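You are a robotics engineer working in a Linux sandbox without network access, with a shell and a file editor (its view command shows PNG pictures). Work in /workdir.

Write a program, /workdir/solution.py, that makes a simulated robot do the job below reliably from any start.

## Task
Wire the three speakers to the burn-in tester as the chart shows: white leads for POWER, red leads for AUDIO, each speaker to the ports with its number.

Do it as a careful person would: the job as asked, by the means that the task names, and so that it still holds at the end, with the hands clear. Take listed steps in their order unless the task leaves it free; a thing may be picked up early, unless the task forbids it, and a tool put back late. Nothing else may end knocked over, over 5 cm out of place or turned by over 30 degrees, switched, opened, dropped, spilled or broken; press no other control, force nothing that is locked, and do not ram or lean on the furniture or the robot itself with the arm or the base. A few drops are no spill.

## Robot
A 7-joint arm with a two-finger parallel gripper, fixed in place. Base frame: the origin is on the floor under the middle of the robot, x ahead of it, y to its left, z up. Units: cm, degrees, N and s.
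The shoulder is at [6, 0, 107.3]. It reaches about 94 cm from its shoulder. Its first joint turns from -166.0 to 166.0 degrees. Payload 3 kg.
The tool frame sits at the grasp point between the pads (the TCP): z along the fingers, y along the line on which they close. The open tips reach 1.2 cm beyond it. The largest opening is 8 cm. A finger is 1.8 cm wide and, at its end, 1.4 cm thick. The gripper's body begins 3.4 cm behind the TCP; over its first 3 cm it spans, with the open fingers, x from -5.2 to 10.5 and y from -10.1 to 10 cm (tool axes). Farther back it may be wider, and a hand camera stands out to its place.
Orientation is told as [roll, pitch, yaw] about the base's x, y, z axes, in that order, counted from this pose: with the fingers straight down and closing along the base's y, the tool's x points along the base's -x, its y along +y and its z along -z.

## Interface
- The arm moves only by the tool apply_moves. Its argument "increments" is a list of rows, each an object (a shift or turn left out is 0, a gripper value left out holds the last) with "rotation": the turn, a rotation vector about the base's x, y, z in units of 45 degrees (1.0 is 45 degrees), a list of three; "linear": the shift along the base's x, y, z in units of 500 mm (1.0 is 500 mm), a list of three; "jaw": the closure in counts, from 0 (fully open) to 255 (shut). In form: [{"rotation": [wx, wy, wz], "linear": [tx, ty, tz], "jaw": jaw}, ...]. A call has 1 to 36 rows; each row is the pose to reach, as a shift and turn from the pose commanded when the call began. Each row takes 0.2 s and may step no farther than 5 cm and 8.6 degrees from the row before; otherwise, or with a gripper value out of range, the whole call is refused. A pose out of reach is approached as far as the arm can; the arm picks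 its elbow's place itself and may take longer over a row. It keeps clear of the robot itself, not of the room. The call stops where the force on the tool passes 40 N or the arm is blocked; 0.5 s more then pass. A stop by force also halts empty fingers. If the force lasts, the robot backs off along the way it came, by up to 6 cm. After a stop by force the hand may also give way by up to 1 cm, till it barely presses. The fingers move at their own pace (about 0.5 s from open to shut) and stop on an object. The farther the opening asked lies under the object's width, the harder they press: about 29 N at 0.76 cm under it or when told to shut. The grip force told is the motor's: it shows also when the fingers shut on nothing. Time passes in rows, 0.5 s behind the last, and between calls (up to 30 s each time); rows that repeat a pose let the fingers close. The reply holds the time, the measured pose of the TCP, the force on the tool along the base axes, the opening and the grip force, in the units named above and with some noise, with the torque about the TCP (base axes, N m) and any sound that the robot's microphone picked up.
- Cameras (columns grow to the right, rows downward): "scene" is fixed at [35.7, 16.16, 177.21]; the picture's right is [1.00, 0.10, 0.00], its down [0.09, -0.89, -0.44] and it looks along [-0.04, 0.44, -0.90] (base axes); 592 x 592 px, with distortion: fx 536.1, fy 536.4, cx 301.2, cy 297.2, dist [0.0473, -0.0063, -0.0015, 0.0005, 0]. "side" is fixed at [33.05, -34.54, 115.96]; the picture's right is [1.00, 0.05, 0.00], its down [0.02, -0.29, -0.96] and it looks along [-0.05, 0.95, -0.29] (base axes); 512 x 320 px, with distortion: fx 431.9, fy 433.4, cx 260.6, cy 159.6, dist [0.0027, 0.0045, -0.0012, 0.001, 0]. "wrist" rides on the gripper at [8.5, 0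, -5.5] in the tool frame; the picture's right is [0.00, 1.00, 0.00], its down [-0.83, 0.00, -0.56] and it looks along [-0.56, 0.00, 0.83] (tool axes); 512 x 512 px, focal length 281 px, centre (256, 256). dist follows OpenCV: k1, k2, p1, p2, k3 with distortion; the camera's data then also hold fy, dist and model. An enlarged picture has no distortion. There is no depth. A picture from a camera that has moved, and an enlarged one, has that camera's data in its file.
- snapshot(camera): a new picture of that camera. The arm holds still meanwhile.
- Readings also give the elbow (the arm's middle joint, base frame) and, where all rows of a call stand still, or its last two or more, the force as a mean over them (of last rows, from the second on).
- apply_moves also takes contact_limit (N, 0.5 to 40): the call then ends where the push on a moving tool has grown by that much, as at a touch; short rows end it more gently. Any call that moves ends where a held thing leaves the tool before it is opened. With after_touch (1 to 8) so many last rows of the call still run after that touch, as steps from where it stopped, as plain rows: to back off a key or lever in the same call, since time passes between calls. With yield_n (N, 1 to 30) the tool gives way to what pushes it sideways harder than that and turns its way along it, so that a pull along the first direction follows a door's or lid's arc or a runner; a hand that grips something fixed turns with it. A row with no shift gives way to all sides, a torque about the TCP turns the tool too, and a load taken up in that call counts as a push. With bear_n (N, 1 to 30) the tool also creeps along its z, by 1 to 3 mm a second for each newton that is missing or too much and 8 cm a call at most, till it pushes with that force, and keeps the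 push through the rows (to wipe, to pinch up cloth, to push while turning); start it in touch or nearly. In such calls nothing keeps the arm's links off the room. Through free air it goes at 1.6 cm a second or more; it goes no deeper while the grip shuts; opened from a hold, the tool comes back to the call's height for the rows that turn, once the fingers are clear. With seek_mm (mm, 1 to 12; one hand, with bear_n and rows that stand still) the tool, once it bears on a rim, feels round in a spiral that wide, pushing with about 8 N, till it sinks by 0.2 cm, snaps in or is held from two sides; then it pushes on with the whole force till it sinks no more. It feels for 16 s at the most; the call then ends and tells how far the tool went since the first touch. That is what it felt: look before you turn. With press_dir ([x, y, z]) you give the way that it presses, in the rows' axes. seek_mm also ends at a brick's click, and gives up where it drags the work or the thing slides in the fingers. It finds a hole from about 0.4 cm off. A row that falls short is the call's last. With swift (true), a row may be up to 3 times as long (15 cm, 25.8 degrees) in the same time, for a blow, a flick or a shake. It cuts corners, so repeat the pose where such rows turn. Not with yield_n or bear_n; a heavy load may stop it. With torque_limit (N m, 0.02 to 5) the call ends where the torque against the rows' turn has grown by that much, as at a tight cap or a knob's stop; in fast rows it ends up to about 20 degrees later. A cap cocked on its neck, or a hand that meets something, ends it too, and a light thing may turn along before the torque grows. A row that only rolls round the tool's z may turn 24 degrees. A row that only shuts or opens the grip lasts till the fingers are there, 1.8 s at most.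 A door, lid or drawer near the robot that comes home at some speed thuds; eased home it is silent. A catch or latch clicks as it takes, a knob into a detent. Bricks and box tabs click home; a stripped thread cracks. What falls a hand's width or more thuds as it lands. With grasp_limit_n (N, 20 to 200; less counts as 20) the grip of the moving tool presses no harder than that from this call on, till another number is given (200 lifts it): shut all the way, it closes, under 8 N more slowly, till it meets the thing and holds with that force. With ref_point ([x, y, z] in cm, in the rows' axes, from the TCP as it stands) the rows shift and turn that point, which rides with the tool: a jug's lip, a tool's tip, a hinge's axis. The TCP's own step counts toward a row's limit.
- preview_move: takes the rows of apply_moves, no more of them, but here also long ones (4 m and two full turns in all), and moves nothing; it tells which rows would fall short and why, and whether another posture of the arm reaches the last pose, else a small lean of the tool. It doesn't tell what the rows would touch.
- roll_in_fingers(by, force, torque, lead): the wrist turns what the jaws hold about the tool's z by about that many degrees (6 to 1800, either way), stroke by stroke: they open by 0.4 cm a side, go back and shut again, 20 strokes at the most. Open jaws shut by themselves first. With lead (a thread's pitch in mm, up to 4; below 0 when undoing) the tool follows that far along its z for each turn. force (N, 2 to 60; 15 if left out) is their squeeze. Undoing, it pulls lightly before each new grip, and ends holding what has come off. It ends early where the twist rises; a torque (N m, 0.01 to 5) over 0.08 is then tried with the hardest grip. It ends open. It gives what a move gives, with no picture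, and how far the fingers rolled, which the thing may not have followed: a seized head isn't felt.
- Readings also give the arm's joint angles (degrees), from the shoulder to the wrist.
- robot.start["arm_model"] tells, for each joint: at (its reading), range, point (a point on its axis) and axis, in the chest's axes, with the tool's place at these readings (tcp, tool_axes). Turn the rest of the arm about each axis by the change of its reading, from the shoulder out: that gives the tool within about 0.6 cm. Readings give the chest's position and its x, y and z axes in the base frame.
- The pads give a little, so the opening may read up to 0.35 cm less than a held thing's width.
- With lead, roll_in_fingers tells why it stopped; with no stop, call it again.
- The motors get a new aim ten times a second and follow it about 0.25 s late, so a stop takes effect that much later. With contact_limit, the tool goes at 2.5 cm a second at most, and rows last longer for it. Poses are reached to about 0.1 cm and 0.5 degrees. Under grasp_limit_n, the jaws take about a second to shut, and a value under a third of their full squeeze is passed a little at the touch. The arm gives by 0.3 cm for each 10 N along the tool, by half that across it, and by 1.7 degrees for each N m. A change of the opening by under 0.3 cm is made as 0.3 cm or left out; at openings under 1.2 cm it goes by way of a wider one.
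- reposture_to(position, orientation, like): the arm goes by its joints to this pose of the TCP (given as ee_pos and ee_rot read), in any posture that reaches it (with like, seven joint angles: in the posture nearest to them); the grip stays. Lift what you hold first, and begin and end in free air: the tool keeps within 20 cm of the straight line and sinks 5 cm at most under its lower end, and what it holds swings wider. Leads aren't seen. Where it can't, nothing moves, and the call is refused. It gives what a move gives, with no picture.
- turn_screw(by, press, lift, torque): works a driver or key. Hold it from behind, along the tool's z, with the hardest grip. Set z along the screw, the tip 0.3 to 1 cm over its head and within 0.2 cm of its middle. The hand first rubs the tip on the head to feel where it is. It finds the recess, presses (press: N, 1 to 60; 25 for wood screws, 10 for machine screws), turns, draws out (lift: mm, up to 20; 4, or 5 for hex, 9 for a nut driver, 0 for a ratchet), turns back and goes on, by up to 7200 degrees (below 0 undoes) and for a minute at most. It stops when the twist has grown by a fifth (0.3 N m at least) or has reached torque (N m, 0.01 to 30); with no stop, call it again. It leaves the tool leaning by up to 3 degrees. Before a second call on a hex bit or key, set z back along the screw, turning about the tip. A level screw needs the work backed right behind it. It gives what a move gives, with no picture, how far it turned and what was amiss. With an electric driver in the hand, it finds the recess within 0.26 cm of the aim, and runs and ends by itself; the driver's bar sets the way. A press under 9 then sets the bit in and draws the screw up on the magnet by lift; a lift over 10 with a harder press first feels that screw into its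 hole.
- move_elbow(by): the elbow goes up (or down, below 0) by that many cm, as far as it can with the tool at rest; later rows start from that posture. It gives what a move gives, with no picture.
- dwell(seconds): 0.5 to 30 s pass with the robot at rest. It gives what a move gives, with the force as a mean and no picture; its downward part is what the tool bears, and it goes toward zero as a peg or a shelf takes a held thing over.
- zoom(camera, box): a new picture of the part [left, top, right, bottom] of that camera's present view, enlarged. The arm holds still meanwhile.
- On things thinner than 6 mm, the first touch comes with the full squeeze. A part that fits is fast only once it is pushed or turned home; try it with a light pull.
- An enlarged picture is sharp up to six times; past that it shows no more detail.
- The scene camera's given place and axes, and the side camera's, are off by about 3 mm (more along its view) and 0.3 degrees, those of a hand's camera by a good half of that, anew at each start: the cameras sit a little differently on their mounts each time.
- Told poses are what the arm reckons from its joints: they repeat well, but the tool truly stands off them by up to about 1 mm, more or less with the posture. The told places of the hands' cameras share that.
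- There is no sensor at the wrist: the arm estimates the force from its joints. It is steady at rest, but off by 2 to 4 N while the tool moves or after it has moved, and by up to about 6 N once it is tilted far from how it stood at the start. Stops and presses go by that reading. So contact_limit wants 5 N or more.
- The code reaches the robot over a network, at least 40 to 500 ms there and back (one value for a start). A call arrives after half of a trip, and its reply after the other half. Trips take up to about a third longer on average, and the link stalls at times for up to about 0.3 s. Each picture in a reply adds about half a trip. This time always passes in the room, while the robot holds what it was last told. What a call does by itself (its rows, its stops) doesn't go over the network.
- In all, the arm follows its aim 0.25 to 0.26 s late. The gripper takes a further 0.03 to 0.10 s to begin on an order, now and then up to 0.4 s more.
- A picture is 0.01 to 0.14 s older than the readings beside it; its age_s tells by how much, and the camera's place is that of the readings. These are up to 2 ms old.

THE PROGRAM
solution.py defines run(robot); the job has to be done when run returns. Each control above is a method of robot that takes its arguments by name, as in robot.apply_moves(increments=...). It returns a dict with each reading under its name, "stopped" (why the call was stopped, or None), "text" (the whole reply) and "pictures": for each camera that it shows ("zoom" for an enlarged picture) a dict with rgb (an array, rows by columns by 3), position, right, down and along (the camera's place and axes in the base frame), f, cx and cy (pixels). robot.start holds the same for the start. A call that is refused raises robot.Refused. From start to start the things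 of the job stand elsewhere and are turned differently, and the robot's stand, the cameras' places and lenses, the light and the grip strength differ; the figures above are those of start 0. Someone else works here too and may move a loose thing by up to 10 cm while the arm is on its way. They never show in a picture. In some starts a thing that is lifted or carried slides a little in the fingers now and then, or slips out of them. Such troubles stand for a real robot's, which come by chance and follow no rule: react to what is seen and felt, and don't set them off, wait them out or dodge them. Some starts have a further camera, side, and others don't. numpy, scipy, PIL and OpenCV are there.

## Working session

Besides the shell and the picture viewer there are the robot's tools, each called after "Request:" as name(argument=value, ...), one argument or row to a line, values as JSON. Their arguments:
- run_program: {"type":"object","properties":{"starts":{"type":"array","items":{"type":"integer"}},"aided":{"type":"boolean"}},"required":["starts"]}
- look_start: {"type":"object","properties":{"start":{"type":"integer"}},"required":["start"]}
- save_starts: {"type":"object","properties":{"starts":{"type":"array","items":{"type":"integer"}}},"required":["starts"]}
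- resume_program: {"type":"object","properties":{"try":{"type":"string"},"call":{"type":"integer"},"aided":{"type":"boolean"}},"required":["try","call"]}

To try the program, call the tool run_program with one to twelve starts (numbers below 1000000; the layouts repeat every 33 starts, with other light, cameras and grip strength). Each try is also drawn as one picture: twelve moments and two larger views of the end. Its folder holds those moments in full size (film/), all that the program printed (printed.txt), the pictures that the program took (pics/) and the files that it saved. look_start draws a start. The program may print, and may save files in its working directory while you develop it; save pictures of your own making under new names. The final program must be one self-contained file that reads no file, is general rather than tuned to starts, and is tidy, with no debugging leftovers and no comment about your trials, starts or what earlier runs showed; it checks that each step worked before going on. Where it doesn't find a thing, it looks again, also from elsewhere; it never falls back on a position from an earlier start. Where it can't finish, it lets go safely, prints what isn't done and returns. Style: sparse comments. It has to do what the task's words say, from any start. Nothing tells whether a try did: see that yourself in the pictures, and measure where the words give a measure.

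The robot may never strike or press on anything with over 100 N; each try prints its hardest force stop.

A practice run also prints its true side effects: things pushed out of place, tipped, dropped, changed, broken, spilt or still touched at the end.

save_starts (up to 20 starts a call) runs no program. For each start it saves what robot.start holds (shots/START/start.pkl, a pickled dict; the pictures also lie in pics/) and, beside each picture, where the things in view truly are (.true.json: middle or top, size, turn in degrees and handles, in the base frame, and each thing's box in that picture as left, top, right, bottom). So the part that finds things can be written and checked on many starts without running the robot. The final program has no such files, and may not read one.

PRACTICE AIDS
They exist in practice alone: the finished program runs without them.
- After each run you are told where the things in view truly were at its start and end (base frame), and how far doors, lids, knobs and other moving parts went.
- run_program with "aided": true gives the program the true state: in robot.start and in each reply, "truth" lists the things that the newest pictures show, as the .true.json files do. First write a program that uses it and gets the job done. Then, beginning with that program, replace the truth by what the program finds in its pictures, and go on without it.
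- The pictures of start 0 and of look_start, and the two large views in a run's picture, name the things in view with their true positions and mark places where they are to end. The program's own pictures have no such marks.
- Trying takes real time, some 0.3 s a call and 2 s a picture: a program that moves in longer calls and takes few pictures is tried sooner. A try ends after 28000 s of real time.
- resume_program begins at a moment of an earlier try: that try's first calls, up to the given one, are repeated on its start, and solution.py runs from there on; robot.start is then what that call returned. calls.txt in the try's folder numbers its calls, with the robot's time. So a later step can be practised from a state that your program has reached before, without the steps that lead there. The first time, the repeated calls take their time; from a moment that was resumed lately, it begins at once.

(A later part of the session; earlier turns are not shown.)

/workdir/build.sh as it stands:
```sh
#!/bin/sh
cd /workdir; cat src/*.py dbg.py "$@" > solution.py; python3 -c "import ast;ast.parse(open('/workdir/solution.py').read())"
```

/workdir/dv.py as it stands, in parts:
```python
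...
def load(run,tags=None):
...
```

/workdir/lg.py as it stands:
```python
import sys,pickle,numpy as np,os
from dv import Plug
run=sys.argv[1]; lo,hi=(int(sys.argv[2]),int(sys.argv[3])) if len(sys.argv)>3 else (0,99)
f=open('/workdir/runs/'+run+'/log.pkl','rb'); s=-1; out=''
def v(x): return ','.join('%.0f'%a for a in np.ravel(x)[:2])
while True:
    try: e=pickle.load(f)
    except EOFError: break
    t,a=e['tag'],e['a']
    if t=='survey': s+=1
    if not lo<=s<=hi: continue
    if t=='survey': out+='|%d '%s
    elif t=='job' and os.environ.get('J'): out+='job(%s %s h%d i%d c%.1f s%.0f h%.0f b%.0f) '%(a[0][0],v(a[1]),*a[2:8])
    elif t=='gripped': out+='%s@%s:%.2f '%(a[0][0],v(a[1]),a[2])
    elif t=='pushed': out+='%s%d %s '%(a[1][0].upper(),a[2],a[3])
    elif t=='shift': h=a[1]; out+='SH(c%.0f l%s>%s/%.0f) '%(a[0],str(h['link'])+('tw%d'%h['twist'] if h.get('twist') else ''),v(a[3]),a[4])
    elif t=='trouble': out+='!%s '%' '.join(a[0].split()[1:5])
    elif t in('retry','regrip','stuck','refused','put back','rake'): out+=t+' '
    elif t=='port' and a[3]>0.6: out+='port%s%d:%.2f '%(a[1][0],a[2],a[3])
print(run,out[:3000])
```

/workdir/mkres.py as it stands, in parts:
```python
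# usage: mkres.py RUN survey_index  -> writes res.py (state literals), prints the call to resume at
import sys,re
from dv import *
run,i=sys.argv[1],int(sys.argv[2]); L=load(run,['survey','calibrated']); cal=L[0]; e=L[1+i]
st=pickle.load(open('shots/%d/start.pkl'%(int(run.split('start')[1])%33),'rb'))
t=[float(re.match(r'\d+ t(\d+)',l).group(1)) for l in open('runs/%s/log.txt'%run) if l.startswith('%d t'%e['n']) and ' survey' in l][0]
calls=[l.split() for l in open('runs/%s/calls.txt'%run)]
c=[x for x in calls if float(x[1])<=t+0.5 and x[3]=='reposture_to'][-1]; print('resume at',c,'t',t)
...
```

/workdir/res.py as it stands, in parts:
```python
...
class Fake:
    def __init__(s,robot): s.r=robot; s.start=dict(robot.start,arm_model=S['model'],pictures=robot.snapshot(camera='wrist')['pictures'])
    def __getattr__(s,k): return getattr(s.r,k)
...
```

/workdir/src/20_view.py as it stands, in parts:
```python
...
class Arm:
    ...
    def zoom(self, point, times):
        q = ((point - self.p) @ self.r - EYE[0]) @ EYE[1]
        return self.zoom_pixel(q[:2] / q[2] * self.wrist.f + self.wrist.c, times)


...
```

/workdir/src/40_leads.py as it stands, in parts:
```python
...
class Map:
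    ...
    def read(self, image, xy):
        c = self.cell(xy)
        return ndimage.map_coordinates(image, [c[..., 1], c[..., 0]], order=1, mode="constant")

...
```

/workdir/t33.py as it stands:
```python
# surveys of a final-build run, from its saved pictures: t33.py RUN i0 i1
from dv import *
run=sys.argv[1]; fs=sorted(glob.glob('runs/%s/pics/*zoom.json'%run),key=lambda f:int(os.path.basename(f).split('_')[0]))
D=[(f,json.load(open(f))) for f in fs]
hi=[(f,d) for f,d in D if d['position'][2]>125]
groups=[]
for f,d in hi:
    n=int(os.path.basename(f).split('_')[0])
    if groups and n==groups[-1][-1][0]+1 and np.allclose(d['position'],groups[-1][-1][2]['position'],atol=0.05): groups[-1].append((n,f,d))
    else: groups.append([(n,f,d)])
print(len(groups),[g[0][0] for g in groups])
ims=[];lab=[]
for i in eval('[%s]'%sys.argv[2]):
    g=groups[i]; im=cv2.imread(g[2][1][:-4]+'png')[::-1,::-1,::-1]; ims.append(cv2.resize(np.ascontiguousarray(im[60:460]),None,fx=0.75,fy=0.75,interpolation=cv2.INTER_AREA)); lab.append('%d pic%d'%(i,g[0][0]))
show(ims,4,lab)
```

View /workdir/v/a.png

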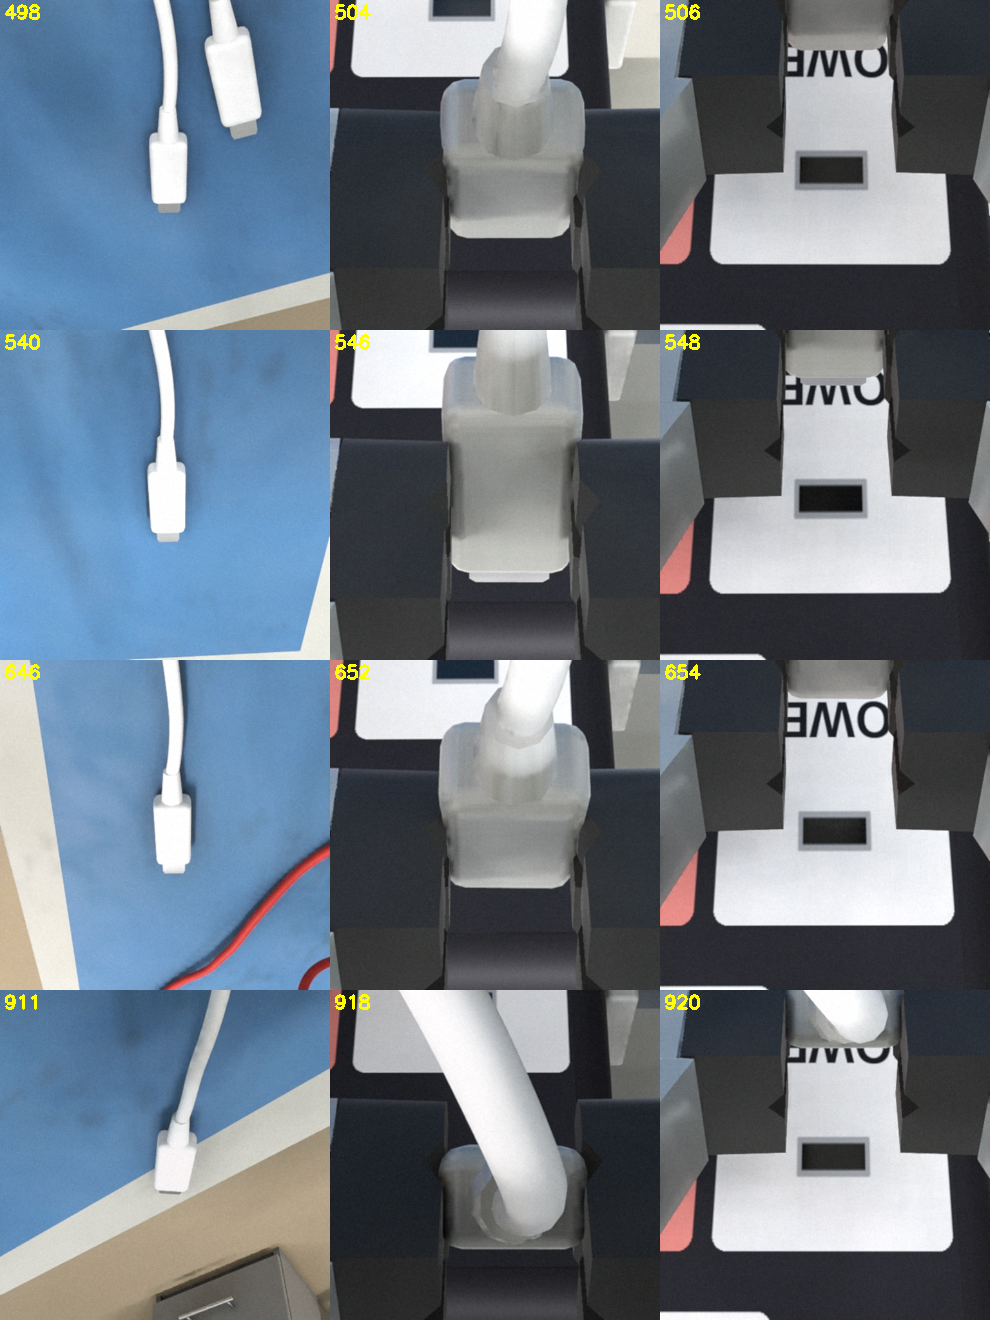

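```bash
cd /workdir && ./build.sh && cat lg.sh lgs.sh && cat src/40_leads.py
```

```text
#!/bin/sh
python3 /workdir/lg.py "$@"
#!/bin/sh
for d in /workdir/runs/$1_start*; do ./lg.sh $(basename $d) | sed -E 's/\|[0-9]+ [rws]@[-0-9,]+:[0-9.]+ ([TS][0-9]) home /\1 /g; s/c@[-0-9,]+:[0-9.]+ //g'; done


# ---------------------------------------------------------------- seeing the leads

BODY, NECK, CABLE = 2.6, 1.0, 26.0
WIDTH = {"wide": 1.6, "slim": 1.2, "red": 1.04, "on edge": 0.9}
THICK = {"wide": 0.9, "slim": 0.8, "red": 1.04}
TIP = {"wide": 0.9, "slim": 0.65, "red": 1.4, "on edge": 0.8}
COLOUR = {"wide": "white", "slim": "white", "red": "red", "on edge": "white"}
GRIPPED = {"wide": 1.52, "slim": 1.15, "red": 0.87}


def blur(image, sigma):
    return cv2.GaussianBlur(image.astype(np.float32), (0, 0), sigma)


def ramp(value, zero, one):
    return np.clip((value - zero) / (one - zero), 0, 1).astype(np.float32)


def disc(radius):
    return cv2.getStructuringElement(cv2.MORPH_ELLIPSE, (2 * int(radius) + 1,) * 2)


def direction(heading):
    a = np.radians(heading)
    return np.stack([-np.sin(a), np.cos(a)], -1)


def heading_of(d):
    return np.degrees(np.arctan2(-d[..., 0], d[..., 1]))


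def placed(at, heading, local):
    """Points given as (ahead, to the left) of poses on the mat."""
    d = direction(heading)[..., None, :]
    return np.asarray(at)[..., None, :] + local[:, :1] * d + local[:, 1:] * d[..., ::-1] * vec(-1, 1)


def raised(xy, z):
    return np.concatenate([xy, np.full(np.shape(xy)[:-1] + (1,), z)], -1)


def resample(line, step):
    along = np.r_[0, np.cumsum(np.linalg.norm(np.diff(line, axis=0), axis=1))]
    marks = np.arange(0, along[-1], step)
    return np.c_[np.interp(marks, along, line[:, 0]), np.interp(marks, along, line[:, 1])]


def patch(along, across):
    return np.array(list(itertools.product(along, across)), float)


class Plug:
    """A plug on the mat; at is the middle of its body."""

    def __init__(self, kind, at, heading, score=0.0):
        self.kind, self.at, self.heading, self.score = kind, np.asarray(at, float), float(wrap(heading)), score

    def point(self, forward):
        return self.at + forward * direction(self.heading)

    def local(self, points):
        """Points on the mat as (ahead, to the left) of the plug."""
        return (points - self.at) @ np.c_[direction(self.heading), direction(self.heading + 90)]

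    def same_as(self, other, distance, angle):
        return np.linalg.norm(self.at - other.at) < distance and abs(wrap(self.heading - other.heading)) < angle


class Map:
    """Pictures from one place, laid out on the mat, with how white and how red each spot is."""

    def __init__(self, views, span_x, span_y, step, mat_edge=None, level=0.45):
        self.corner, self.step, self.eye, self.level = vec(span_x[0], span_y[0]), step, views[0].p, level
        points = grid(level * Z, X, Y, span_x, span_y, step)
        self.x, self.y = points[..., 0], points[..., 1]
        self.rgb, mat = np.zeros(points.shape, np.float32), np.ones(points.shape, np.float32)
        self.seen = np.zeros(self.x.shape, bool)
        for view in views:
            rgb, inside = view.sample(points).astype(np.float32), view.shows(points, 1)
            self.rgb[inside], mat[inside] = rgb[inside], self.mat_colour(rgb, inside)[inside]
            self.seen |= inside
        r, g, b = blur(self.rgb, 0.04 / step).transpose(2, 0, 1) + 1
        self.bare = (r / b < 1.3 * mat[..., 0] / mat[..., 2]) & self.seen
        self.mat_edge = self.find_edges() if mat_edge is None else mat_edge
        self.shade = {"white": (g / mat[..., 1] - 1) / (np.minimum(2.0, 250 / mat[..., 1]) - 1), "red": (r - g) / mat[..., 1]}
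        self.shade["white"] *= ramp(r / b, 0.6, 0.8)
        rim = self.y[:, 0] < self.mat_edge[1] + 0.1
        if rim.any():  # the bench's pale edge, where white shows only faintly
            bench = rim & (self.y[:, 0] > self.mat_edge[1] - 1.6)
            usual = ndimage.median_filter(np.median(b[bench], axis=0) if bench.any() else b[0], int(7 / step), mode="mirror")
            self.shade["white"][rim] = (b[rim] - usual) / np.maximum(np.minimum(0.3 * usual, 252 - usual), 12)
        self.ink = {"white": ramp(self.shade["white"], 0.2, 0.7), "red": ramp((r - g) / (r + g), 0.12, 0.4)}
        away = (abs(self.x) < 17.2) & (self.y > 0)
        if self.eye[2] > 25:
            outline = cv2.convexHull(self.cell(self.seen_at(TESTER_OUTLINE)).astype(np.int32))
            away |= cv2.fillConvexPoly(np.zeros(self.x.shape, np.uint8), outline, 1) > 0
        away |= ~self.seen | (self.x < self.mat_edge[0] + 0.15) | (self.y < self.mat_edge[1] - 1.9)
        solid = ~self.bare & ~away & (self.y > self.mat_edge[1])
        self.solid = cv2.morphologyEx(solid.astype(np.uint8), cv2.MORPH_OPEN, disc(2.0 / step))
        away |= cv2.dilate(self.solid, np.ones((int(0.9 / step),) * 2, np.uint8)) > 0
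        for colour in self.ink:
            self.ink[colour][away] = 0
            self.shade[colour] = np.where(away, 0, np.maximum(self.shade[colour], 0)).astype(np.float32)
        self.hidden = away.astype(np.float32)
        self.leads = np.maximum(self.ink["white"], self.ink["red"])

    def mat_colour(self, rgb, inside):
        """The colour of the bare mat about each spot."""
        blue = (inside & (rgb[..., 2] > 1.4 * rgb[..., 0]) & (rgb[..., 2] > 50)).astype(np.float32)
        size = np.maximum((vec(*blue.shape[::-1]) * self.step * 2).astype(int), 2)
        weight, total = (blur(cv2.resize(a, size, interpolation=cv2.INTER_AREA), 4) for a in (blue, rgb * blue[..., None]))
        mean = (rgb * blue[..., None]).sum((0, 1)) / max(blue.sum(), 1) + 1
        return cv2.resize(((total + 1e-3 * mean) / (weight[..., None] + 1e-3)).astype(np.float32), blue.shape[::-1])

    def find_edges(self):
        rows = self.bare[:, (self.x[0] > -30) & (self.x[0] < 40)].mean(1) > 0.3
        cols = self.bare[(self.y[:, 0] > -20) & (self.y[:, 0] < 0)].mean(0) > 0.3
        return vec(self.x[0, cols.argmax()], self.y[rows.argmax(), 0])

    def seen_at(self, points):
        """Where points in space show in the map."""
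        return (self.eye + (points - self.eye) * (self.eye[2] - self.level) / (self.eye[2] - points[..., 2:]))[..., :2]

    def cell(self, xy):
        return (xy - self.corner) / self.step

    def read(self, image, xy):
        c = self.cell(xy)
        return ndimage.map_coordinates(image, [c[..., 1], c[..., 0]], order=1, mode="constant")

    def plug_score(self, kind, at, heading):
        ink, half, tip = self.ink[COLOUR[kind]], WIDTH[kind] / 2, BODY / 2 + TIP[kind]

        def mean(along, across):
            return self.read(ink, placed(at, heading, patch(along, across))).mean(-1)
        length = np.linspace(-1.05, 1.05, 5)
        flanks = np.stack([mean(length, [s * (half + 0.3)]) for s in (1, -1)])
        shoulders = np.stack([mean([-2.0, -2.4], [s * max(half - 0.1, 0.55)]) for s in (1, -1)])
        beyond = mean([1.75, 2.2] if kind == "red" else [tip + 0.35, tip + 0.8], [-0.25, 0, 0.25])
        return (mean(length, [0.14 - half, half - 0.14]) + 0.5 * mean(length, [0]) + 0.5 * mean([-1.7, -2.1, -2.5, -2.9], [0]) - 1
                - 0.3 * flanks.min(0) - 0.2 * flanks.mean(0) - 0.2 * shoulders.min(0) - 0.1 * shoulders.mean(0) - 0.35 * beyond
                - 0.12 * (kind == "on edge"))

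    def polish(self, kind, at, heading):
        moves = np.array(list(itertools.product((0, -1, 1), repeat=3)))
        for size in (0.2, 0.2, 0.1, 0.1, 0.05):
            ats, headings = at + size * moves[:, :2], heading + 25 * size * moves[:, 2]
            scores = self.plug_score(kind, ats, headings)
            near = np.exp((scores - scores.max()) / 0.02)
            at, heading = near @ ats / near.sum(), near @ headings / near.sum()
        return Plug(kind, at, heading, float(self.plug_score(kind, at[None], vec(heading))[0]))

    def plugs(self, kinds):
        """The plugs of these kinds, all of one colour, the clearest first."""
        every = max(1, int(round(0.24 / self.step)))
        thick = blur(self.ink[COLOUR[kinds[0]]], 0.3 / self.step)[::every, ::every] > 0.66
        ats = np.c_[self.x[::every, ::every][thick], self.y[::every, ::every][thick]]
        headings, found = np.arange(0, 360, 12.0), []
        for kind in kinds if len(ats) else ():
            scores = self.plug_score(kind, ats[:, None], headings[None])
            for _ in range(14):
                i, j = np.unravel_index(scores.argmax(), scores.shape)
                if scores[i, j] < 0.35:
                    break
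                found.append(self.polish(kind, ats[i], headings[j]))
                scores[np.linalg.norm(ats - ats[i], axis=1) < 0.9] = 0
        kept = []
        for plug in sorted(found, key=lambda p: -p.score):
            axis = placed(plug.at, plug.heading, patch([-1, 0, 1], [0]))
            taken = [cKDTree(placed(k.at, k.heading, patch(np.linspace(-1.5, 1.3, 8), [0]))) for k in kept]
            if plug.score > 0.5 and all(body.query(axis)[0].min() > 0.7 for body in taken):
                kept.append(plug)
        return kept

    def breadth(self, plug):
        across = np.arange(-1.1, 1.11, 0.05)
        cuts = self.read(self.shade["white"], placed(plug.at, plug.heading, patch(np.linspace(-0.8, 0.8, 7), across)))
        cuts = cuts.reshape(7, -1)
        return float(np.median(ramp(cuts / max(np.percentile(cuts, 75), 0.1), 0.6, 0.9).sum(1)) * 0.05)

    def trace(self, colour, start, heading, ends):
        """Follows a cable for its whole length; gives its best course and the best one to each of the plugs."""
        pace, bends = 0.5, vec(0, -6, 6, -13, 13, -22, 22, -34, 34)
        cover = np.maximum(self.ink[colour], np.maximum(0.75 * self.leads, 0.7 * self.hidden))
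        fan = patch([0], [-0.3, -0.15, 0, 0.15, 0.3])
        at = np.repeat(placed(start, heading, fan), 5, 0)
        way = heading + np.tile(vec(-24, -12, 0, 12, 24), 5)
        cost, history, arrivals = np.zeros(25), [(at, None)], {}

        def course(n, i):
            points = []
            for places, parents in history[n::-1]:
                points.append(places[i])
                i = i if parents is None else parents[i]
            return np.array(points[::-1])
        for n in range(1, int((CABLE + 3.5) / pace)):
            parent = np.repeat(np.arange(len(at)), len(bends))
            bend = np.tile(bends, len(at))
            way = way[parent] + bend
            at = at[parent] + pace * direction(way)
            middle, left, right = self.read(self.shade[colour], placed(at, way, patch([0], [0, 0.26, -0.26]))).T
            ridge = ramp((middle - np.maximum(left, right)) / np.maximum(middle, 0.3), -0.15, 0.25)
            gap = 1 - self.read(cover, placed(at, way, patch([-0.25, 0], [0]))).mean(1)
            cost = cost[parent] + 2.5 * gap + 0.25 * (1 - ridge) + (bend / 20) ** 2
            order = np.argsort(cost)
            order = order[cost[order] < cost[order[0]] + 12]
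            key = np.round(np.c_[at / 0.18, way % 360 / 11]).astype(np.int64)[order] @ [10 ** 6, 10 ** 2, 1]
            keep = order[np.sort(np.unique(key, return_index=True)[1])[:400]]
            at, way, cost = at[keep], way[keep], cost[keep]
            history.append((at, parent[keep]))
            if n == int(CABLE / pace):
                loose_end = course(n, 0)
            for j, plug in enumerate(ends if n * pace > CABLE - 3.5 else ()):
                forward, aside = (vec(-BODY / 2 - NECK, 0) - plug.local(at)).T
                length = n * pace + forward
                total = (cost * CABLE / (n * pace) + (np.maximum(abs(length - CABLE) - 0.6, 0) / 0.6) ** 2 + (aside / 0.3) ** 2
                         + (wrap(way - plug.heading) / 35) ** 2 + 99 * (abs(forward) > 0.3))
                i = total.argmin()
                if total[i] < min(30, arrivals.get(j, (30,))[0]):
                    arrivals[j] = total[i], course(n, i), length[i]
        return loose_end, arrivals


def front_edge(view, plug):
    """How far the front of a plug's body lies ahead of where it was thought to be."""
    ahead, left = (np.r_[direction(plug.heading + a), 0] for a in (0, 90))
    top = np.r_[plug.point(BODY / 2), THICK[plug.kind] - 0.03]
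    strip = view.sample(grid(top, left, ahead, (-0.16, 0.16), (-1.0, 1.0), 0.02)).mean(1)
    tone = strip[:, 0] - strip[:, 1] if plug.kind == "red" else strip.sum(1)
    drop = -ndimage.gaussian_filter1d(tone, 1.5, order=1)
    first = np.argmax(drop > 0.4 * drop.max())
    return (first + drop[first:first + 6].argmax()) * 0.02 - 1.0


class End:
    """A free plug with its cable; the other end is in this port of the tester, or is the mate lying on the mat."""

    def __init__(self, colour, plug, cable, port=None, mate=None, margin=0.0):
        self.colour, self.plug, self.port, self.mate = colour, plug, port, mate
        self.line = np.array(([plug.at] if plug else []) + list(cable) + ([mate.at] if mate else []))
        self.margin, self.sure = margin, margin > 4
        self.loose = self.sure and port is None
        self.over = []  # the leads that cross this one, and how surely they lie on top

    def same_lead(self, other):
        return other is self or self.mate is not None and other.plug is self.mate

    def burden(self):
        """What speaks against lifting this lead: loose ones on top of it would be carried off."""
        return sum(surely * (3 if other.port is not None else 14) for other, surely in self.over)


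def crossings(a, b):
    a = resample(a, 0.1)
    apart = cKDTree(resample(b, 0.1)).query(a)[0]
    labels, count = ndimage.label(apart < 0.4)
    closest = [i for i, in ndimage.minimum_position(apart, labels, range(1, count + 1))] if count else []
    return [a[i] for i in closest if apart[i] < 0.1]


def dimming(view, end, other, at):
    """How much darker a cable is right beside another one, as it is where it passes under that one."""
    line = resample(end.line, 0.04)
    across = direction(heading_of(np.gradient(ndimage.gaussian_filter1d(line, 4, axis=0, mode="nearest"), axis=0)) + 90)
    apart = np.where(np.linalg.norm(line - at, axis=1) < 3, cKDTree(resample(other.line, 0.04)).query(line)[0], 9)
    cuts = raised(line[:, None] + across[:, None] * np.linspace(-0.08, 0.08, 5)[:, None], 0.45)
    tone = view.sample(cuts)[..., 0 if end.colour == "red" else 2].max(1) + 1.0
    beside = tone[(apart > 0.15) & (apart < 0.45)]
    return 1 - np.percentile(beside, 25) / np.percentile(tone[apart < 1.2], 75) if len(beside) else 0.0


def find_ends(survey, colour, ports, loose, plugged, last_seen):
    """Pairs the plugs of one colour with the ports in use, and so many loose leads' plugs with each other."""
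    seated = cKDTree(np.array([survey.seen_at(port - d * Y) for port in plugged for d in np.arange(0, 3, 0.3)] + [(99, 99)]))
    plugs = [plug for plug in survey.plugs(["wide", "slim", "on edge"] if colour == "white" else ["red"])
             if seated.query(plug.at)[0] > 0.9][:len(ports) + 2 * loose + 2]
    slimness = [ramp(survey.breadth(p), 1.55, 1.2) if colour == "white" else 0.0 for p in plugs]
    roots = [(survey.seen_at(TESTER_PORTS[i][1] - (BODY + NECK) * Y), 180.0) for i in ports]
    roots += [(p.point(-BODY / 2 - NECK), p.heading + 180) for p in plugs]
    traces = [survey.trace(colour, at, heading, plugs) for at, heading in roots]
    first = len(ports)

    def link(a, b):
        tries = [traces[a][1].get(b - first)] + [traces[b][1].get(a - first)] * (a >= first)
        cost = min([t[0] for t in tries if t], default=99)
        if colour == "white":
            cost += 4 * (1 - (slimness[b - first] if a < first else abs(slimness[a - first] - slimness[b - first])))
        before = last_seen.get(ports[a]) if a < first else None
        if before and before.same_as(plugs[b - first], 0.8, 12):
            cost = min(cost, 20) - 6
        return cost

    def pairings(rest, spare):
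        if not rest:
            yield 0.0, {}
            return
        a = rest[0]
        for cost, pairs in pairings(rest[1:], spare):
            yield cost + (20 if a < first else 3 + 10 * ramp(plugs[a - first].score, 0.5, 0.9)), pairs
        for b in rest[1:]:
            if b >= first and (a < first or spare) and link(a, b) < 30:
                for cost, pairs in pairings([n for n in rest[1:] if n != b], spare - (a >= first)):
                    yield cost + link(a, b), {a: b, b: a, **pairs}
    ranked = sorted(pairings(list(range(len(roots))), loose), key=lambda t: t[0])
    best, pairs = ranked[0]
    ends = []
    for a, plug in enumerate(plugs, first):
        b = pairs.get(a)
        rivals = [cost for cost, other in ranked if min(other.get(a, first), first) != min(pairs.get(a, first), first)]
        margin = min(rivals + [best + 30]) - best
        if b is None:
            if plug.score > 0.8:
                plug.kind = plug.kind if colour == "red" else "slim" if slimness[a - first] > 0.5 else "wide"
                ends.append(End(colour, plug, traces[a][0], margin=margin * (loose > 0 and all(p in pairs for p in range(first)))))
            continue
        if a - first in traces[b][1]:
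            cable = traces[b][1][a - first][1][::-1]
        else:
            cable = traces[a][0] if b < first else traces[a][1][b - first][1]
        if colour == "white":
            plug.kind = "slim" if b < first or survey.breadth(plug) < survey.breadth(plugs[b - first]) else "wide"
        ends.append(End(colour, plug, cable, ports[b] if b < first else None, None if b < first else plugs[b - first], margin))
    return ends + [End(colour, None, traces[a][0][::-1], ports[a]) for a in range(first) if a not in pairs]
```

Request:
run_program(
  starts=[301,306],
)

```text
start 301: the program ran to its end; ended at 772 s after 509 calls; force stops 0; side effects: none; picture: runs/054_start301/film.png
truly, at the start (base frame, cm): white power lead middle [5.4, 61.7, 74.2]; wide white plug middle [-4.9, 72.8, 74.4], turned 43.0 degrees; slim white plug middle [15.5, 50.7, 74.4], turned -137.0 degrees; red audio lead middle [33.0, 37.7, 74.2]; red plug middle [23.0, 49.4, 74.5], turned 40.0 degrees; red plug middle [42.9, 25.9, 74.5], turned -140.0 degrees; white power lead middle [8.6, 65.1, 74.2]; wide white plug middle [-2.5, 75.4, 74.4], turned 47.0 degrees; slim white plug middle [19.6, 54.8, 74.4], turned -133.0 degrees; red audio lead middle [50.3, 39.2, 74.2]; red plug middle [42.0, 52.2, 74.5], turned 32.0 degrees; red plug middle [58.5, 26.1, 74.5], turned -148.0 degrees; white power lead middle [18.8, 66.9, 74.2]; wide white plug middle [5.2, 73.6, 74.4], turned 64.0 degrees; slim white plug middle [32.3, 60.2, 74.4], turned -116.0 degrees; red audio lead middle [42.3, 38.0, 74.2]
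truly, at the end (base frame, cm): white power lead middle [26.8, 58.7, 79.6]; wide white plug middle [28.7, 67.6, 76.9], turned -44.0 degrees; slim white plug middle [33.3, 62.9, 83.9], turned -45.0 degrees; red audio lead middle [31.8, 53.8, 79.9]; red plug middle [40.9, 55.8, 77.0], turned -45.0 degrees; red plug middle [36.3, 60.5, 83.8], turned -45.0 degrees; white power lead middle [33.5, 54.1, 78.7]; wide white plug middle [32.0, 64.4, 77.0], turned -45.0 degrees; slim white plug middle [41.2, 54.8, 83.9], turned -43.0 degrees; red audio lead middle [37.9, 46.9, 79.7]; red plug middle [44.2, 52.5, 77.0], turned 135.0 degrees; red plug middle [44.2, 52.5, 83.8], turned 135.0 degrees; white power lead middle [19.7, 65.2, 79.1]; wide white plug middle [25.5, 70.9, 77.0], turned -45.0 degrees; slim white plug middle [25.4, 70.8, 83.8], turned -45.0 degrees; red audio lead middle [27.1, 59.7, 78.4]
DONE 12

start 306: the program ran to its end; ended at 784 s after 548 calls; force stops 0; side effects: none; picture: runs/054_start306/film.png
truly, at the start (base frame, cm): white power lead middle [8.9, 58.6, 74.2]; wide white plug middle [-0.9, 70.1, 74.4], turned 40.0 degrees; slim white plug middle [18.5, 47.1, 74.4], turned -140.0 degrees; red audio lead middle [42.8, 35.1, 74.3]; red plug middle [29.2, 42.2, 74.5], turned 64.0 degrees; red plug middle [55.9, 26.9, 74.5], turned -124.0 degrees; white power lead middle [6.7, 66.4, 74.2]; wide white plug middle [-3.3, 77.8, 74.4], turned 41.0 degrees; slim white plug middle [16.6, 55.1, 74.4], turned -139.0 degrees; red audio lead middle [38.0, 55.4, 74.2]; red plug middle [27.1, 66.4, 74.5], turned 45.0 degrees; red plug middle [48.8, 44.4, 74.5], turned -135.0 degrees; white power lead middle [20.7, 70.0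, 74.2]; wide white plug middle [11.9, 82.3, 74.4], turned 35.0 degrees; slim white plug middle [29.4, 57.7, 74.4], turned -145.0 degrees; red audio lead middle [37.2, 40.5, 74.8]
truly, at the end (base frame, cm): white power lead middle [23.3, 62.3, 79.7]; wide white plug middle [25.2, 71.2, 77.0], turned -45.0 degrees; slim white plug middle [29.8, 66.4, 83.8], turned -45.0 degrees; red audio lead middle [23.5, 63.6, 78.5]; red plug middle [34.1, 62.6, 77.0], turned -45.0 degrees; red plug middle [24.8, 71.9, 83.8], turned -45.0 degrees; white power lead middle [16.2, 68.7, 79.3]; wide white plug middle [21.9, 74.4, 77.0], turned -45.0 degrees; slim white plug middle [21.8, 74.3, 83.8], turned -45.0 degrees; red audio lead middle [35.0, 49.9, 79.3]; red plug middle [40.7, 56.1, 83.8], turned -45.0 degrees; red plug middle [40.7, 56.1, 77.0], turned -45.0 degrees; white power lead middle [28.9, 57.5, 79.0]; wide white plug middle [28.5, 67.9, 77.0], turned -43.0 degrees; slim white plug middle [37.6, 58.5, 83.8], turned -47.0 degrees; red audio lead middle [29.1, 56.2, 80.7]
DONE 12
```

```bash
cd /workdir && cat > mkres2.py <<'E'
# mkres2.py FINALRUN DEBUGRUN pic "done tester" "done speaker": state from a debug run of the same start
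import sys,re
from dv import *
run,dbg,pic=sys.argv[1],sys.argv[2],int(sys.argv[3]); L=load(dbg,['survey','calibrated']); cal=L[0]; e=L[1]
st=pickle.load(open('shots/%d/start.pkl'%(int(run.split('start')[1])%33),'rb'))
pics=sorted(int(os.path.basename(f).split('_')[0]) for f in glob.glob('runs/%s/pics/*zoom.json'%run))
calls=[l.split() for l in open('runs/%s/calls.txt'%run)]
z=[c for c in calls if c[3]=='zoom']; assert len(z)==len(pics)
c=z[pics.index(pic)]; print('zoom call',c,'resume at',int(c[0])-1)
S=dict(origin=e['origin'].tolist(),axes=e['axes'].tolist(),done=dict(tester=eval(sys.argv[4]),speaker=eval(sys.argv[5])),mat=e['mat_edge'].tolist(),shift=cal['a'][0].tolist(),
       model={k:np.array(v).tolist() for k,v in st['arm_model'].items() if k in('point','range')})
t=open('mkres.py').read(); body=t[t.index("'''")+3:t.rindex("'''")]
open('res.py','w').write(body%S)
E
for p in 535 641 906 1005; do python3 mkres2.py 053_start301 054_start301 $p "[0,1,2,3,4,5]" "[0,2,3,4,5]"; done
python3 t33.py 053_start301 "17,18,19,20,21,22,27,28,29,30"; python3 - <<'E'
import cv2
a=cv2.imread('/workdir/runs/053_start301/film.png'); print(a.shape)
E
```

```text
zoom call ['488', '723.1', 's', 'zoom'] resume at 487
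zoom call ['590', '888.3', 's', 'zoom'] resume at 589
zoom call ['848', '1311.0', 's', 'zoom'] resume at 847
zoom call ['945', '1432.9', 's', 'zoom'] resume at 944
31 [20, 86, 127, 164, 182, 248, 286, 326, 344, 384, 417, 455, 492, 535, 593, 607, 624, 641, 694, 711, 749, 771, 797, 814, 828, 844, 859, 875, 890, 906, 1005]
(1000, 1280, 3)
```

View /workdir/v/a.png

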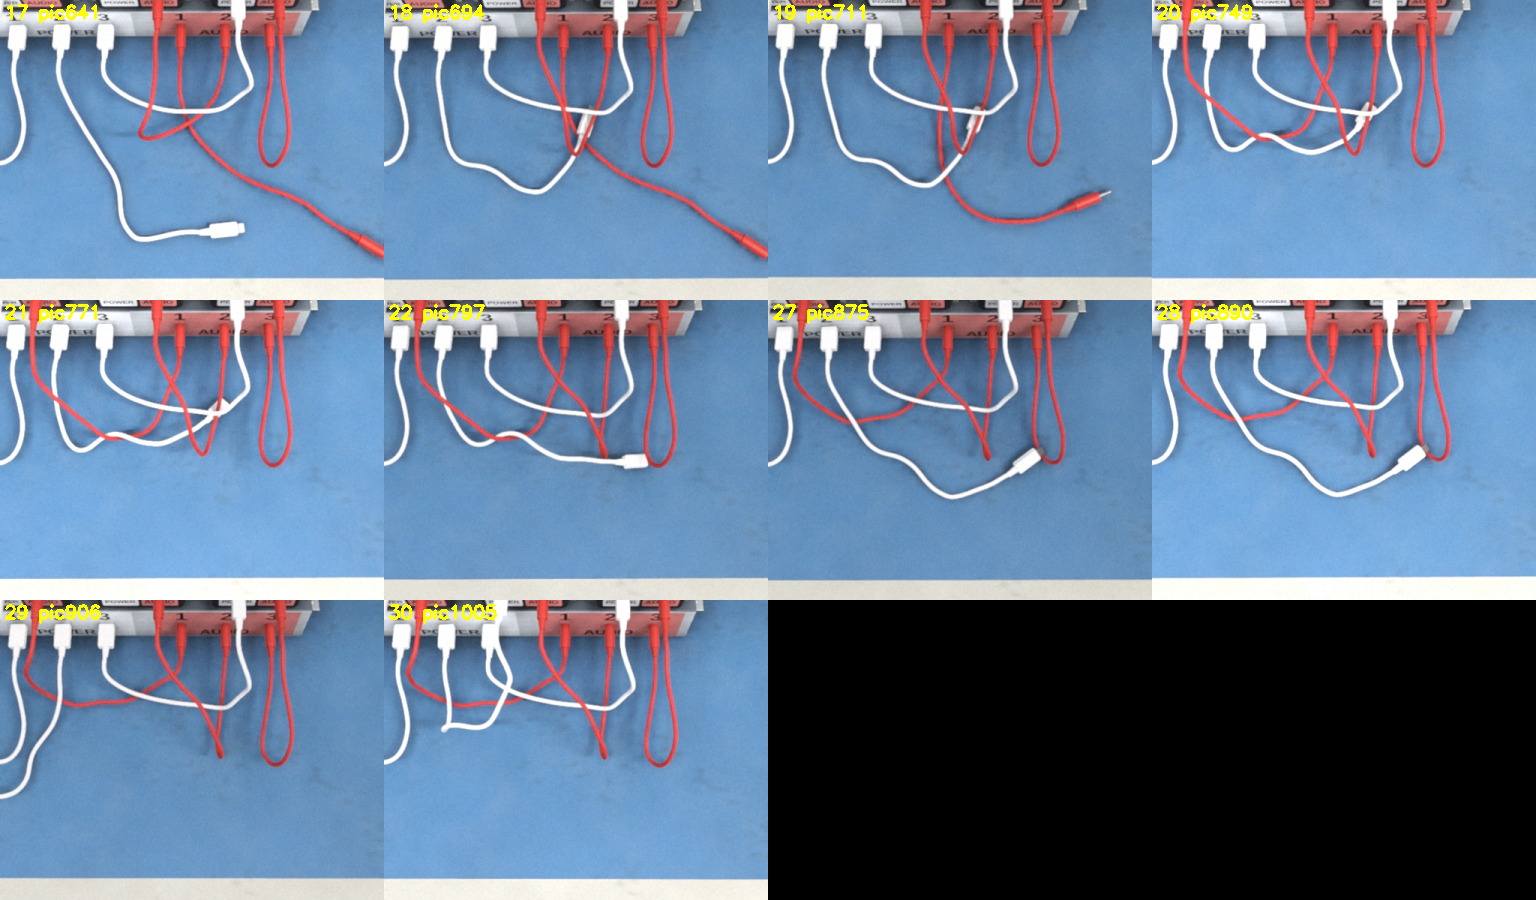

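View /workdir/runs/053_start301/film/11_1716s.png

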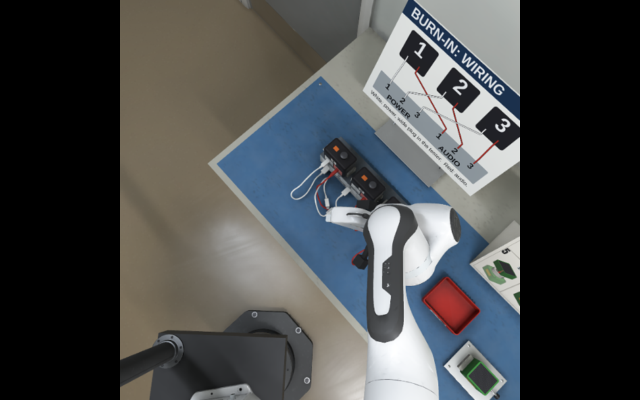

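```bash
cd /workdir && python3 mkres2.py 053_start301 054_start301 641 "[0,1,2,3,4,5]" "[0,2,4,5]" && echo "NR=1" >> res.py && ./build.sh res.py
```

```text
zoom call ['590', '888.3', 's', 'zoom'] resume at 589
```

Request:
resume_program(
  try="053_start301",
  call=589,
)

```text
start 301: the program ran to its end; ended at 929 s after 31 calls; force stops 0; side effects: none; picture: runs/055_start301/film.png
truly, at the start (base frame, cm): white power lead middle [5.4, 61.7, 74.2]; wide white plug middle [-4.9, 72.8, 74.4], turned 43.0 degrees; slim white plug middle [15.5, 50.7, 74.4], turned -137.0 degrees; red audio lead middle [33.0, 37.7, 74.2]; red plug middle [23.0, 49.4, 74.5], turned 40.0 degrees; red plug middle [42.9, 25.9, 74.5], turned -140.0 degrees; white power lead middle [8.6, 65.1, 74.2]; wide white plug middle [-2.5, 75.4, 74.4], turned 47.0 degrees; slim white plug middle [19.6, 54.8, 74.4], turned -133.0 degrees; red audio lead middle [50.3, 39.2, 74.2]; red plug middle [42.0, 52.2, 74.5], turned 32.0 degrees; red plug middle [58.5, 26.1, 74.5], turned -148.0 degrees; white power lead middle [18.8, 66.9, 74.2]; wide white plug middle [5.2, 73.6, 74.4], turned 64.0 degrees; slim white plug middle [32.3, 60.2, 74.4], turned -116.0 degrees; red audio lead middle [42.3, 38.0, 74.2]
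truly, at the end (base frame, cm): white power lead middle [33.6, 54.1, 78.7]; wide white plug middle [32.0, 64.4, 77.0], turned -45.0 degrees; slim white plug middle [41.2, 55.0, 83.9], turned -45.0 degrees; red audio lead middle [31.8, 53.8, 79.8]; red plug middle [40.9, 55.8, 77.0], turned -46.0 degrees; red plug middle [36.3, 60.5, 83.8], turned -45.0 degrees; white power lead middle [25.9, 59.8, 79.0]; wide white plug middle [28.7, 67.6, 77.0], turned -46.0 degrees; slim white plug middle [33.3, 62.9, 83.9], turned -45.0 degrees; red audio lead middle [33.2, 46.3, 75.0]; red plug middle [35.8, 31.6, 74.5], turned 15.0 degrees; red plug middle [37.7, 59.1, 77.0], turned 134.0 degrees; white power lead middle [19.8, 65.1, 79.0]; wide white plug middle [25.5, 70.9, 76.9], turned -44.0 degrees; slim white plug middle [25.4, 70.8, 83.8], turned -45.0 degrees; red audio lead middle [38.0, 46.8, 79.6]
DONE 11
```

```bash
cd /workdir && cat runs/055_start301/log.txt | cut -c1-160; sed -n '590,642p' runs/053_start301/calls.txt | awk '{printf "%s %s %s; ",$1,$2,$4}'
```

```text
0 t890 survey s1@[  8. -20.]:28 r3@[ 22. -22.]:30
1 t890 job slim [  8.06 -20.26] -85 1 0.00 21.20 2.10 0
2 t890 job red [ 21.93 -21.76] -121 3 0.00 27.70 1.00 0
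3 t897 close (array([0.27, 0.12]), 0)
4 t904 gripped slim [  7.85 -20.25   1.46] 1.18
5 t904 carry False False
6 t908 held slim speaker
7 t908 inhand slim -0.06 None
8 t910 hole [0.   0.   0.04] 0.98
9 t914 push [-0.03  0.05  0.  ] [ 0.14  0.99 -1.4 ] 1.15 False None
10 t915 push [-0.01  0.2  -0.05] [-0.07  1.77  0.2 ] 1.15 False None
11 t916 push [-0.01  0.36 -0.05] [ 0.64 -0.07  1.4 ] 1.15 False None
12 t917 push [-0.01  0.5  -0.06] [-0.36  2.9   0.8 ] 1.15 False None
13 t918 push [-0.03  0.59 -0.07] [ 0.85 -1.98  0.4 ] 1.15 False None
14 t920 push [-0.02  0.6  -0.07] [ 0.92 -5.87  1.3 ] 1.15 False None
15 t921 push [ 0.01  0.75 -0.06] [ 2.48 -7.71  1.5 ] 1.15 False None
16 t922 push [ 0.07  0.79 -0.06] [ 2.41 -9.9   1.8 ] 1.15 False None
17 t923 push [ 0.05  1.   -0.08] [ 1.63 -7.99  2.2 ] 1.15 False None
18 t924 push [ 0.05  1.14 -0.06] [ 0.01 -6.79  0.2 ] 1.15 True None
19 t925 pushed slim speaker 1 home
590 888.3 zoom; 591 888.7 zoom; 592 889.0 zoom; 593 892.9 reposture_to; 594 894.7 apply_moves; 595 894.9 zoom; 596 896.6 apply_moves; 597 899.8 apply_moves; 598 900.9 apply_moves; 599 902.4 apply_moves; 600 906.5 apply_moves; 601 906.8 zoom; 602 908.2 apply_moves; 603 908.4 zoom; 604 909.9 apply_moves; 605 911.0 apply_moves; 606 912.2 apply_moves; 607 913.3 apply_moves; 608 914.5 apply_moves; 609 915.6 apply_moves; 610 916.7 apply_moves; 611 917.8 apply_moves; 612 919.0 apply_moves; 613 920.1 apply_moves; 614 921.2 apply_moves; 615 922.4 apply_moves; 616 923.5 apply_moves; 617 924.7 apply_moves; 618 926.0 apply_moves; 619 927.4 apply_moves; 620 928.5 apply_moves; 621 929.7 apply_moves; 622 930.8 apply_moves; 623 931.9 apply_moves; 624 933.1 apply_moves; 625 934.2 apply_moves; 626 935.4 apply_moves; 627 936.5 apply_moves; 628 937.6 apply_moves; 629 938.7 apply_moves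; 630 939.9 apply_moves; 631 941.0 apply_moves; 632 942.2 apply_moves; 633 943.3 apply_moves; 634 944.7 apply_moves; 635 947.8 apply_moves; 636 948.8 apply_moves; 637 950.7 apply_moves; 638 952.0 apply_moves; 639 953.6 apply_moves; 640 955.4 apply_moves; 641 957.6 reposture_to; 642 957.9 zoom; 
```

```bash
cd /workdir && cat runs/053_start306/printed.txt; python3 t33.py 053_start306 "*range(6,30)"
```

```text
All six leads are plugged in at both ends.
56 [20, 41, 46, 90, 95, 115, 156, 195, 216, 241, 267, 293, 313, 339, 381, 404, 475, 494, 510, 529, 552, 575, 675, 693, 716, 732, 751, 774, 791, 832, 849, 851, 861, 878, 902, 925, 949, 973, 989, 1006, 1007, 1030, 1046, 1063, 1081, 1097, 1113, 1129, 1206, 1241, 1275, 1308, 1313, 1327, 1366, 1406]
```

View /workdir/v/a.png

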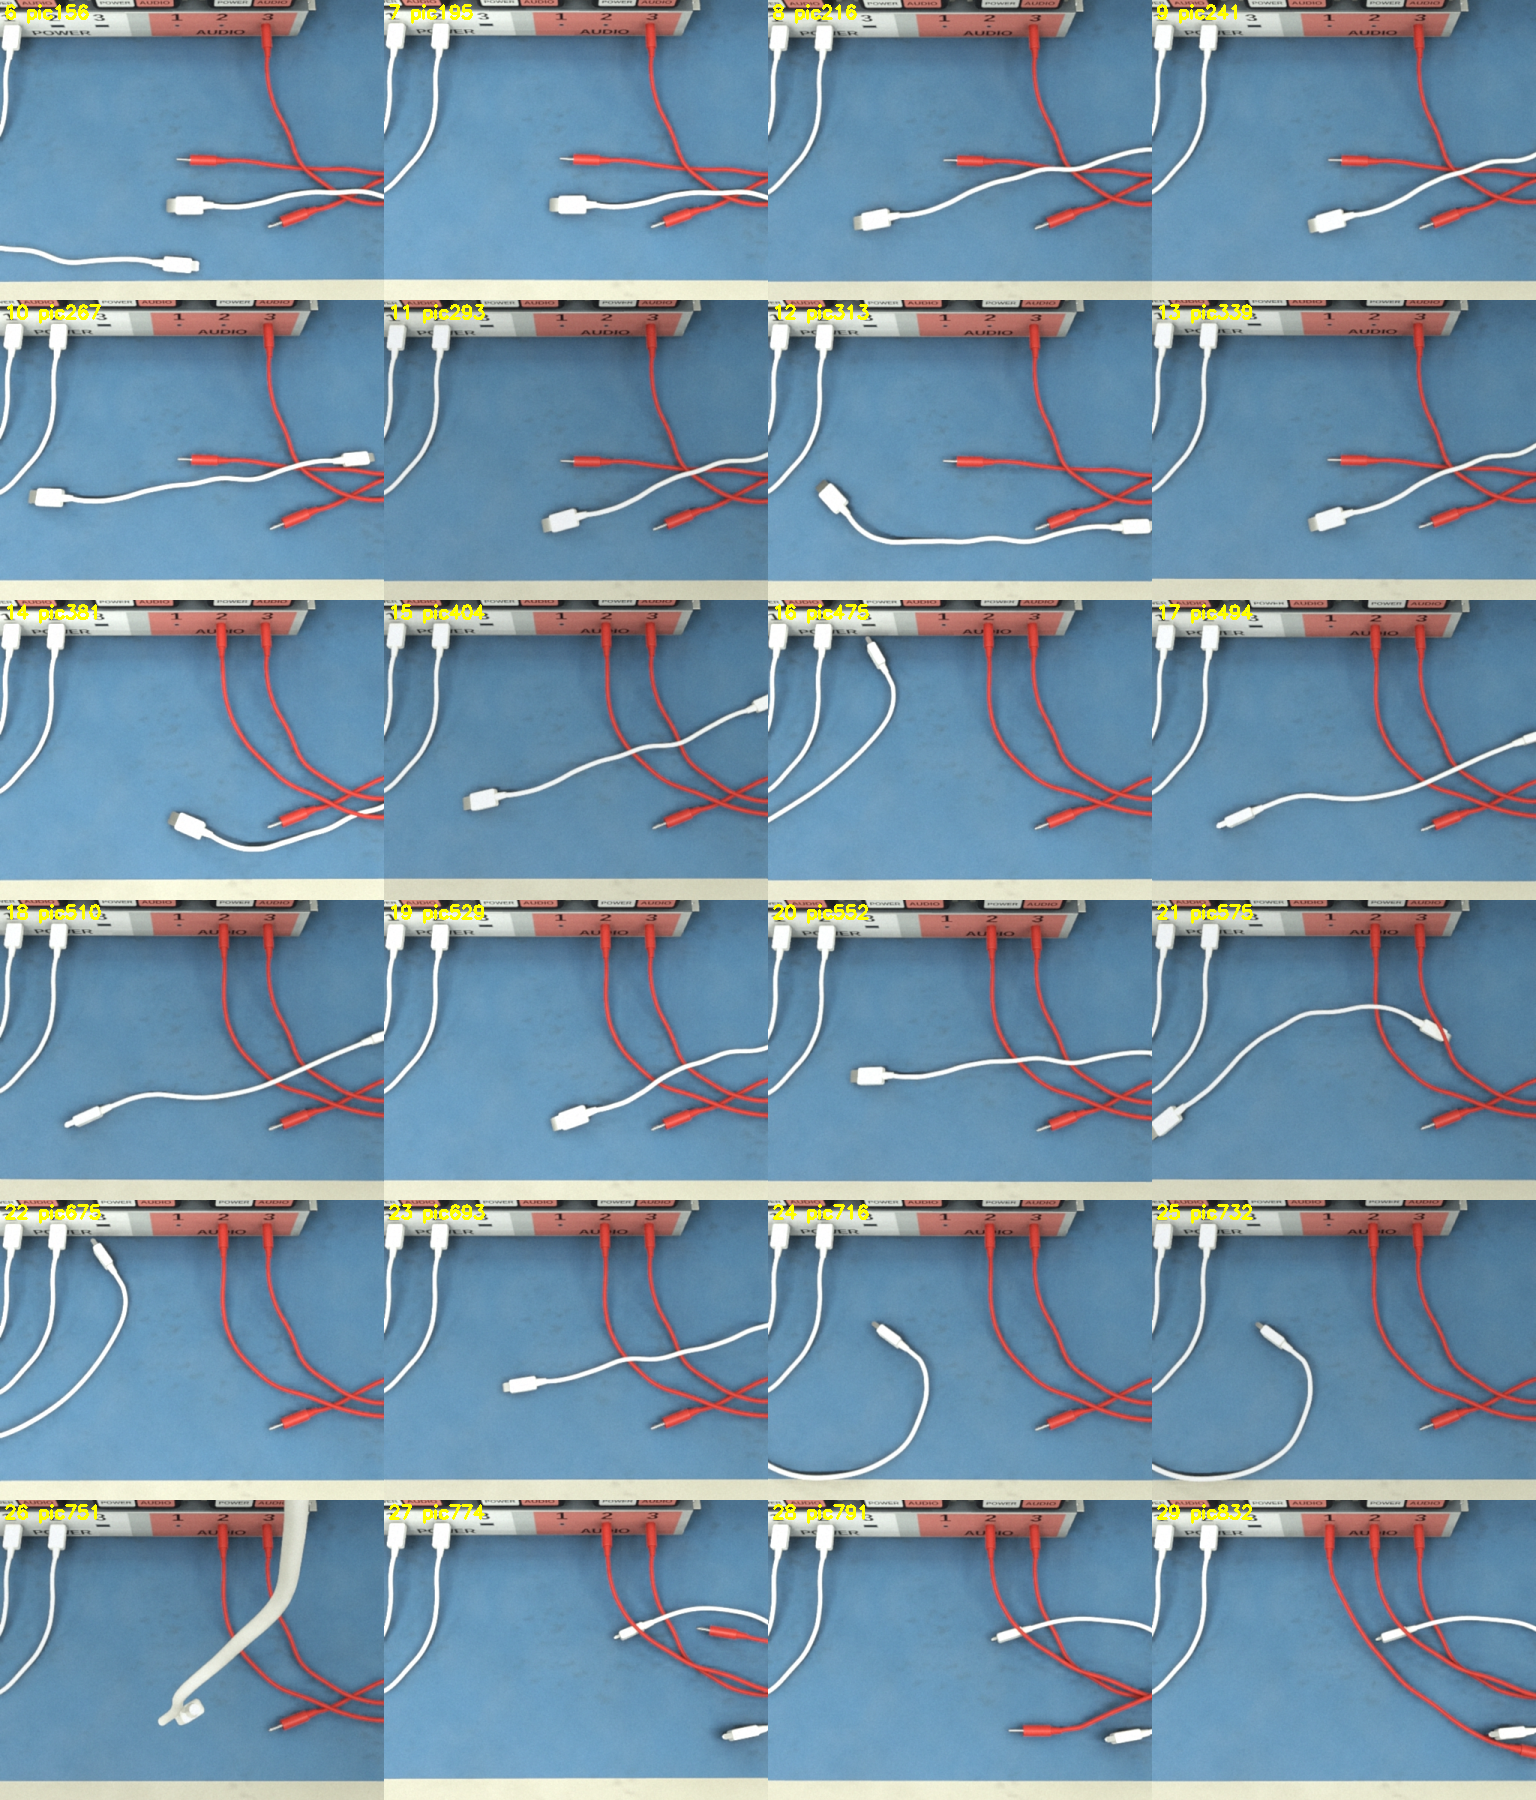

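```bash
cd /workdir && ls runs/053_start306/pics | grep png | sed 's/_zoom.png//' | sort -n | awk '$1>190 && $1<1135' | tr '\n' ' '
```

```text
195 196 197 198 199 200 216 217 218 219 220 221 224 231 241 242 243 244 245 246 250 256 267 268 269 270 271 272 273 276 283 293 294 295 296 297 298 313 314 315 316 317 318 319 323 329 339 340 341 342 343 344 347 354 356 381 382 383 384 385 388 395 404 405 406 407 408 411 418 420 475 476 477 478 479 494 495 496 497 498 501 510 511 512 513 514 529 530 531 532 533 536 543 552 553 554 555 556 559 566 575 576 577 578 579 582 589 591 675 676 677 678 679 693 694 695 696 697 700 707 716 717 718 719 720 723 732 733 734 735 736 751 752 753 754 755 756 757 758 759 774 775 776 777 791 792 793 794 795 796 799 805 807 832 833 834 835 849 851 852 853 856 861 862 863 864 878 879 880 881 882 883 884 886 887 888 889 890 902 903 904 905 907 908 909 910 911 925 926 927 928 929 930 932 933 934 935 936 949 950 951 952 953 955 956 957 958 959 973 974 975 976 977 980 989 990 991 992 993 996 1006 1007 1008 1009 1010 1012 1013 1014 1015 1016 1030 1031 1032 1033 1034 1037 1046 1047 1048 1049 1050 1053 1063 1064 1065 1066 1067 1081 1082 1083 1084 1085 1088 1097 1098 1099 1100 1101 1113 1114 1115 1116 1117 1118 1119 1120 1129 1130 1131 1132 1133 
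```

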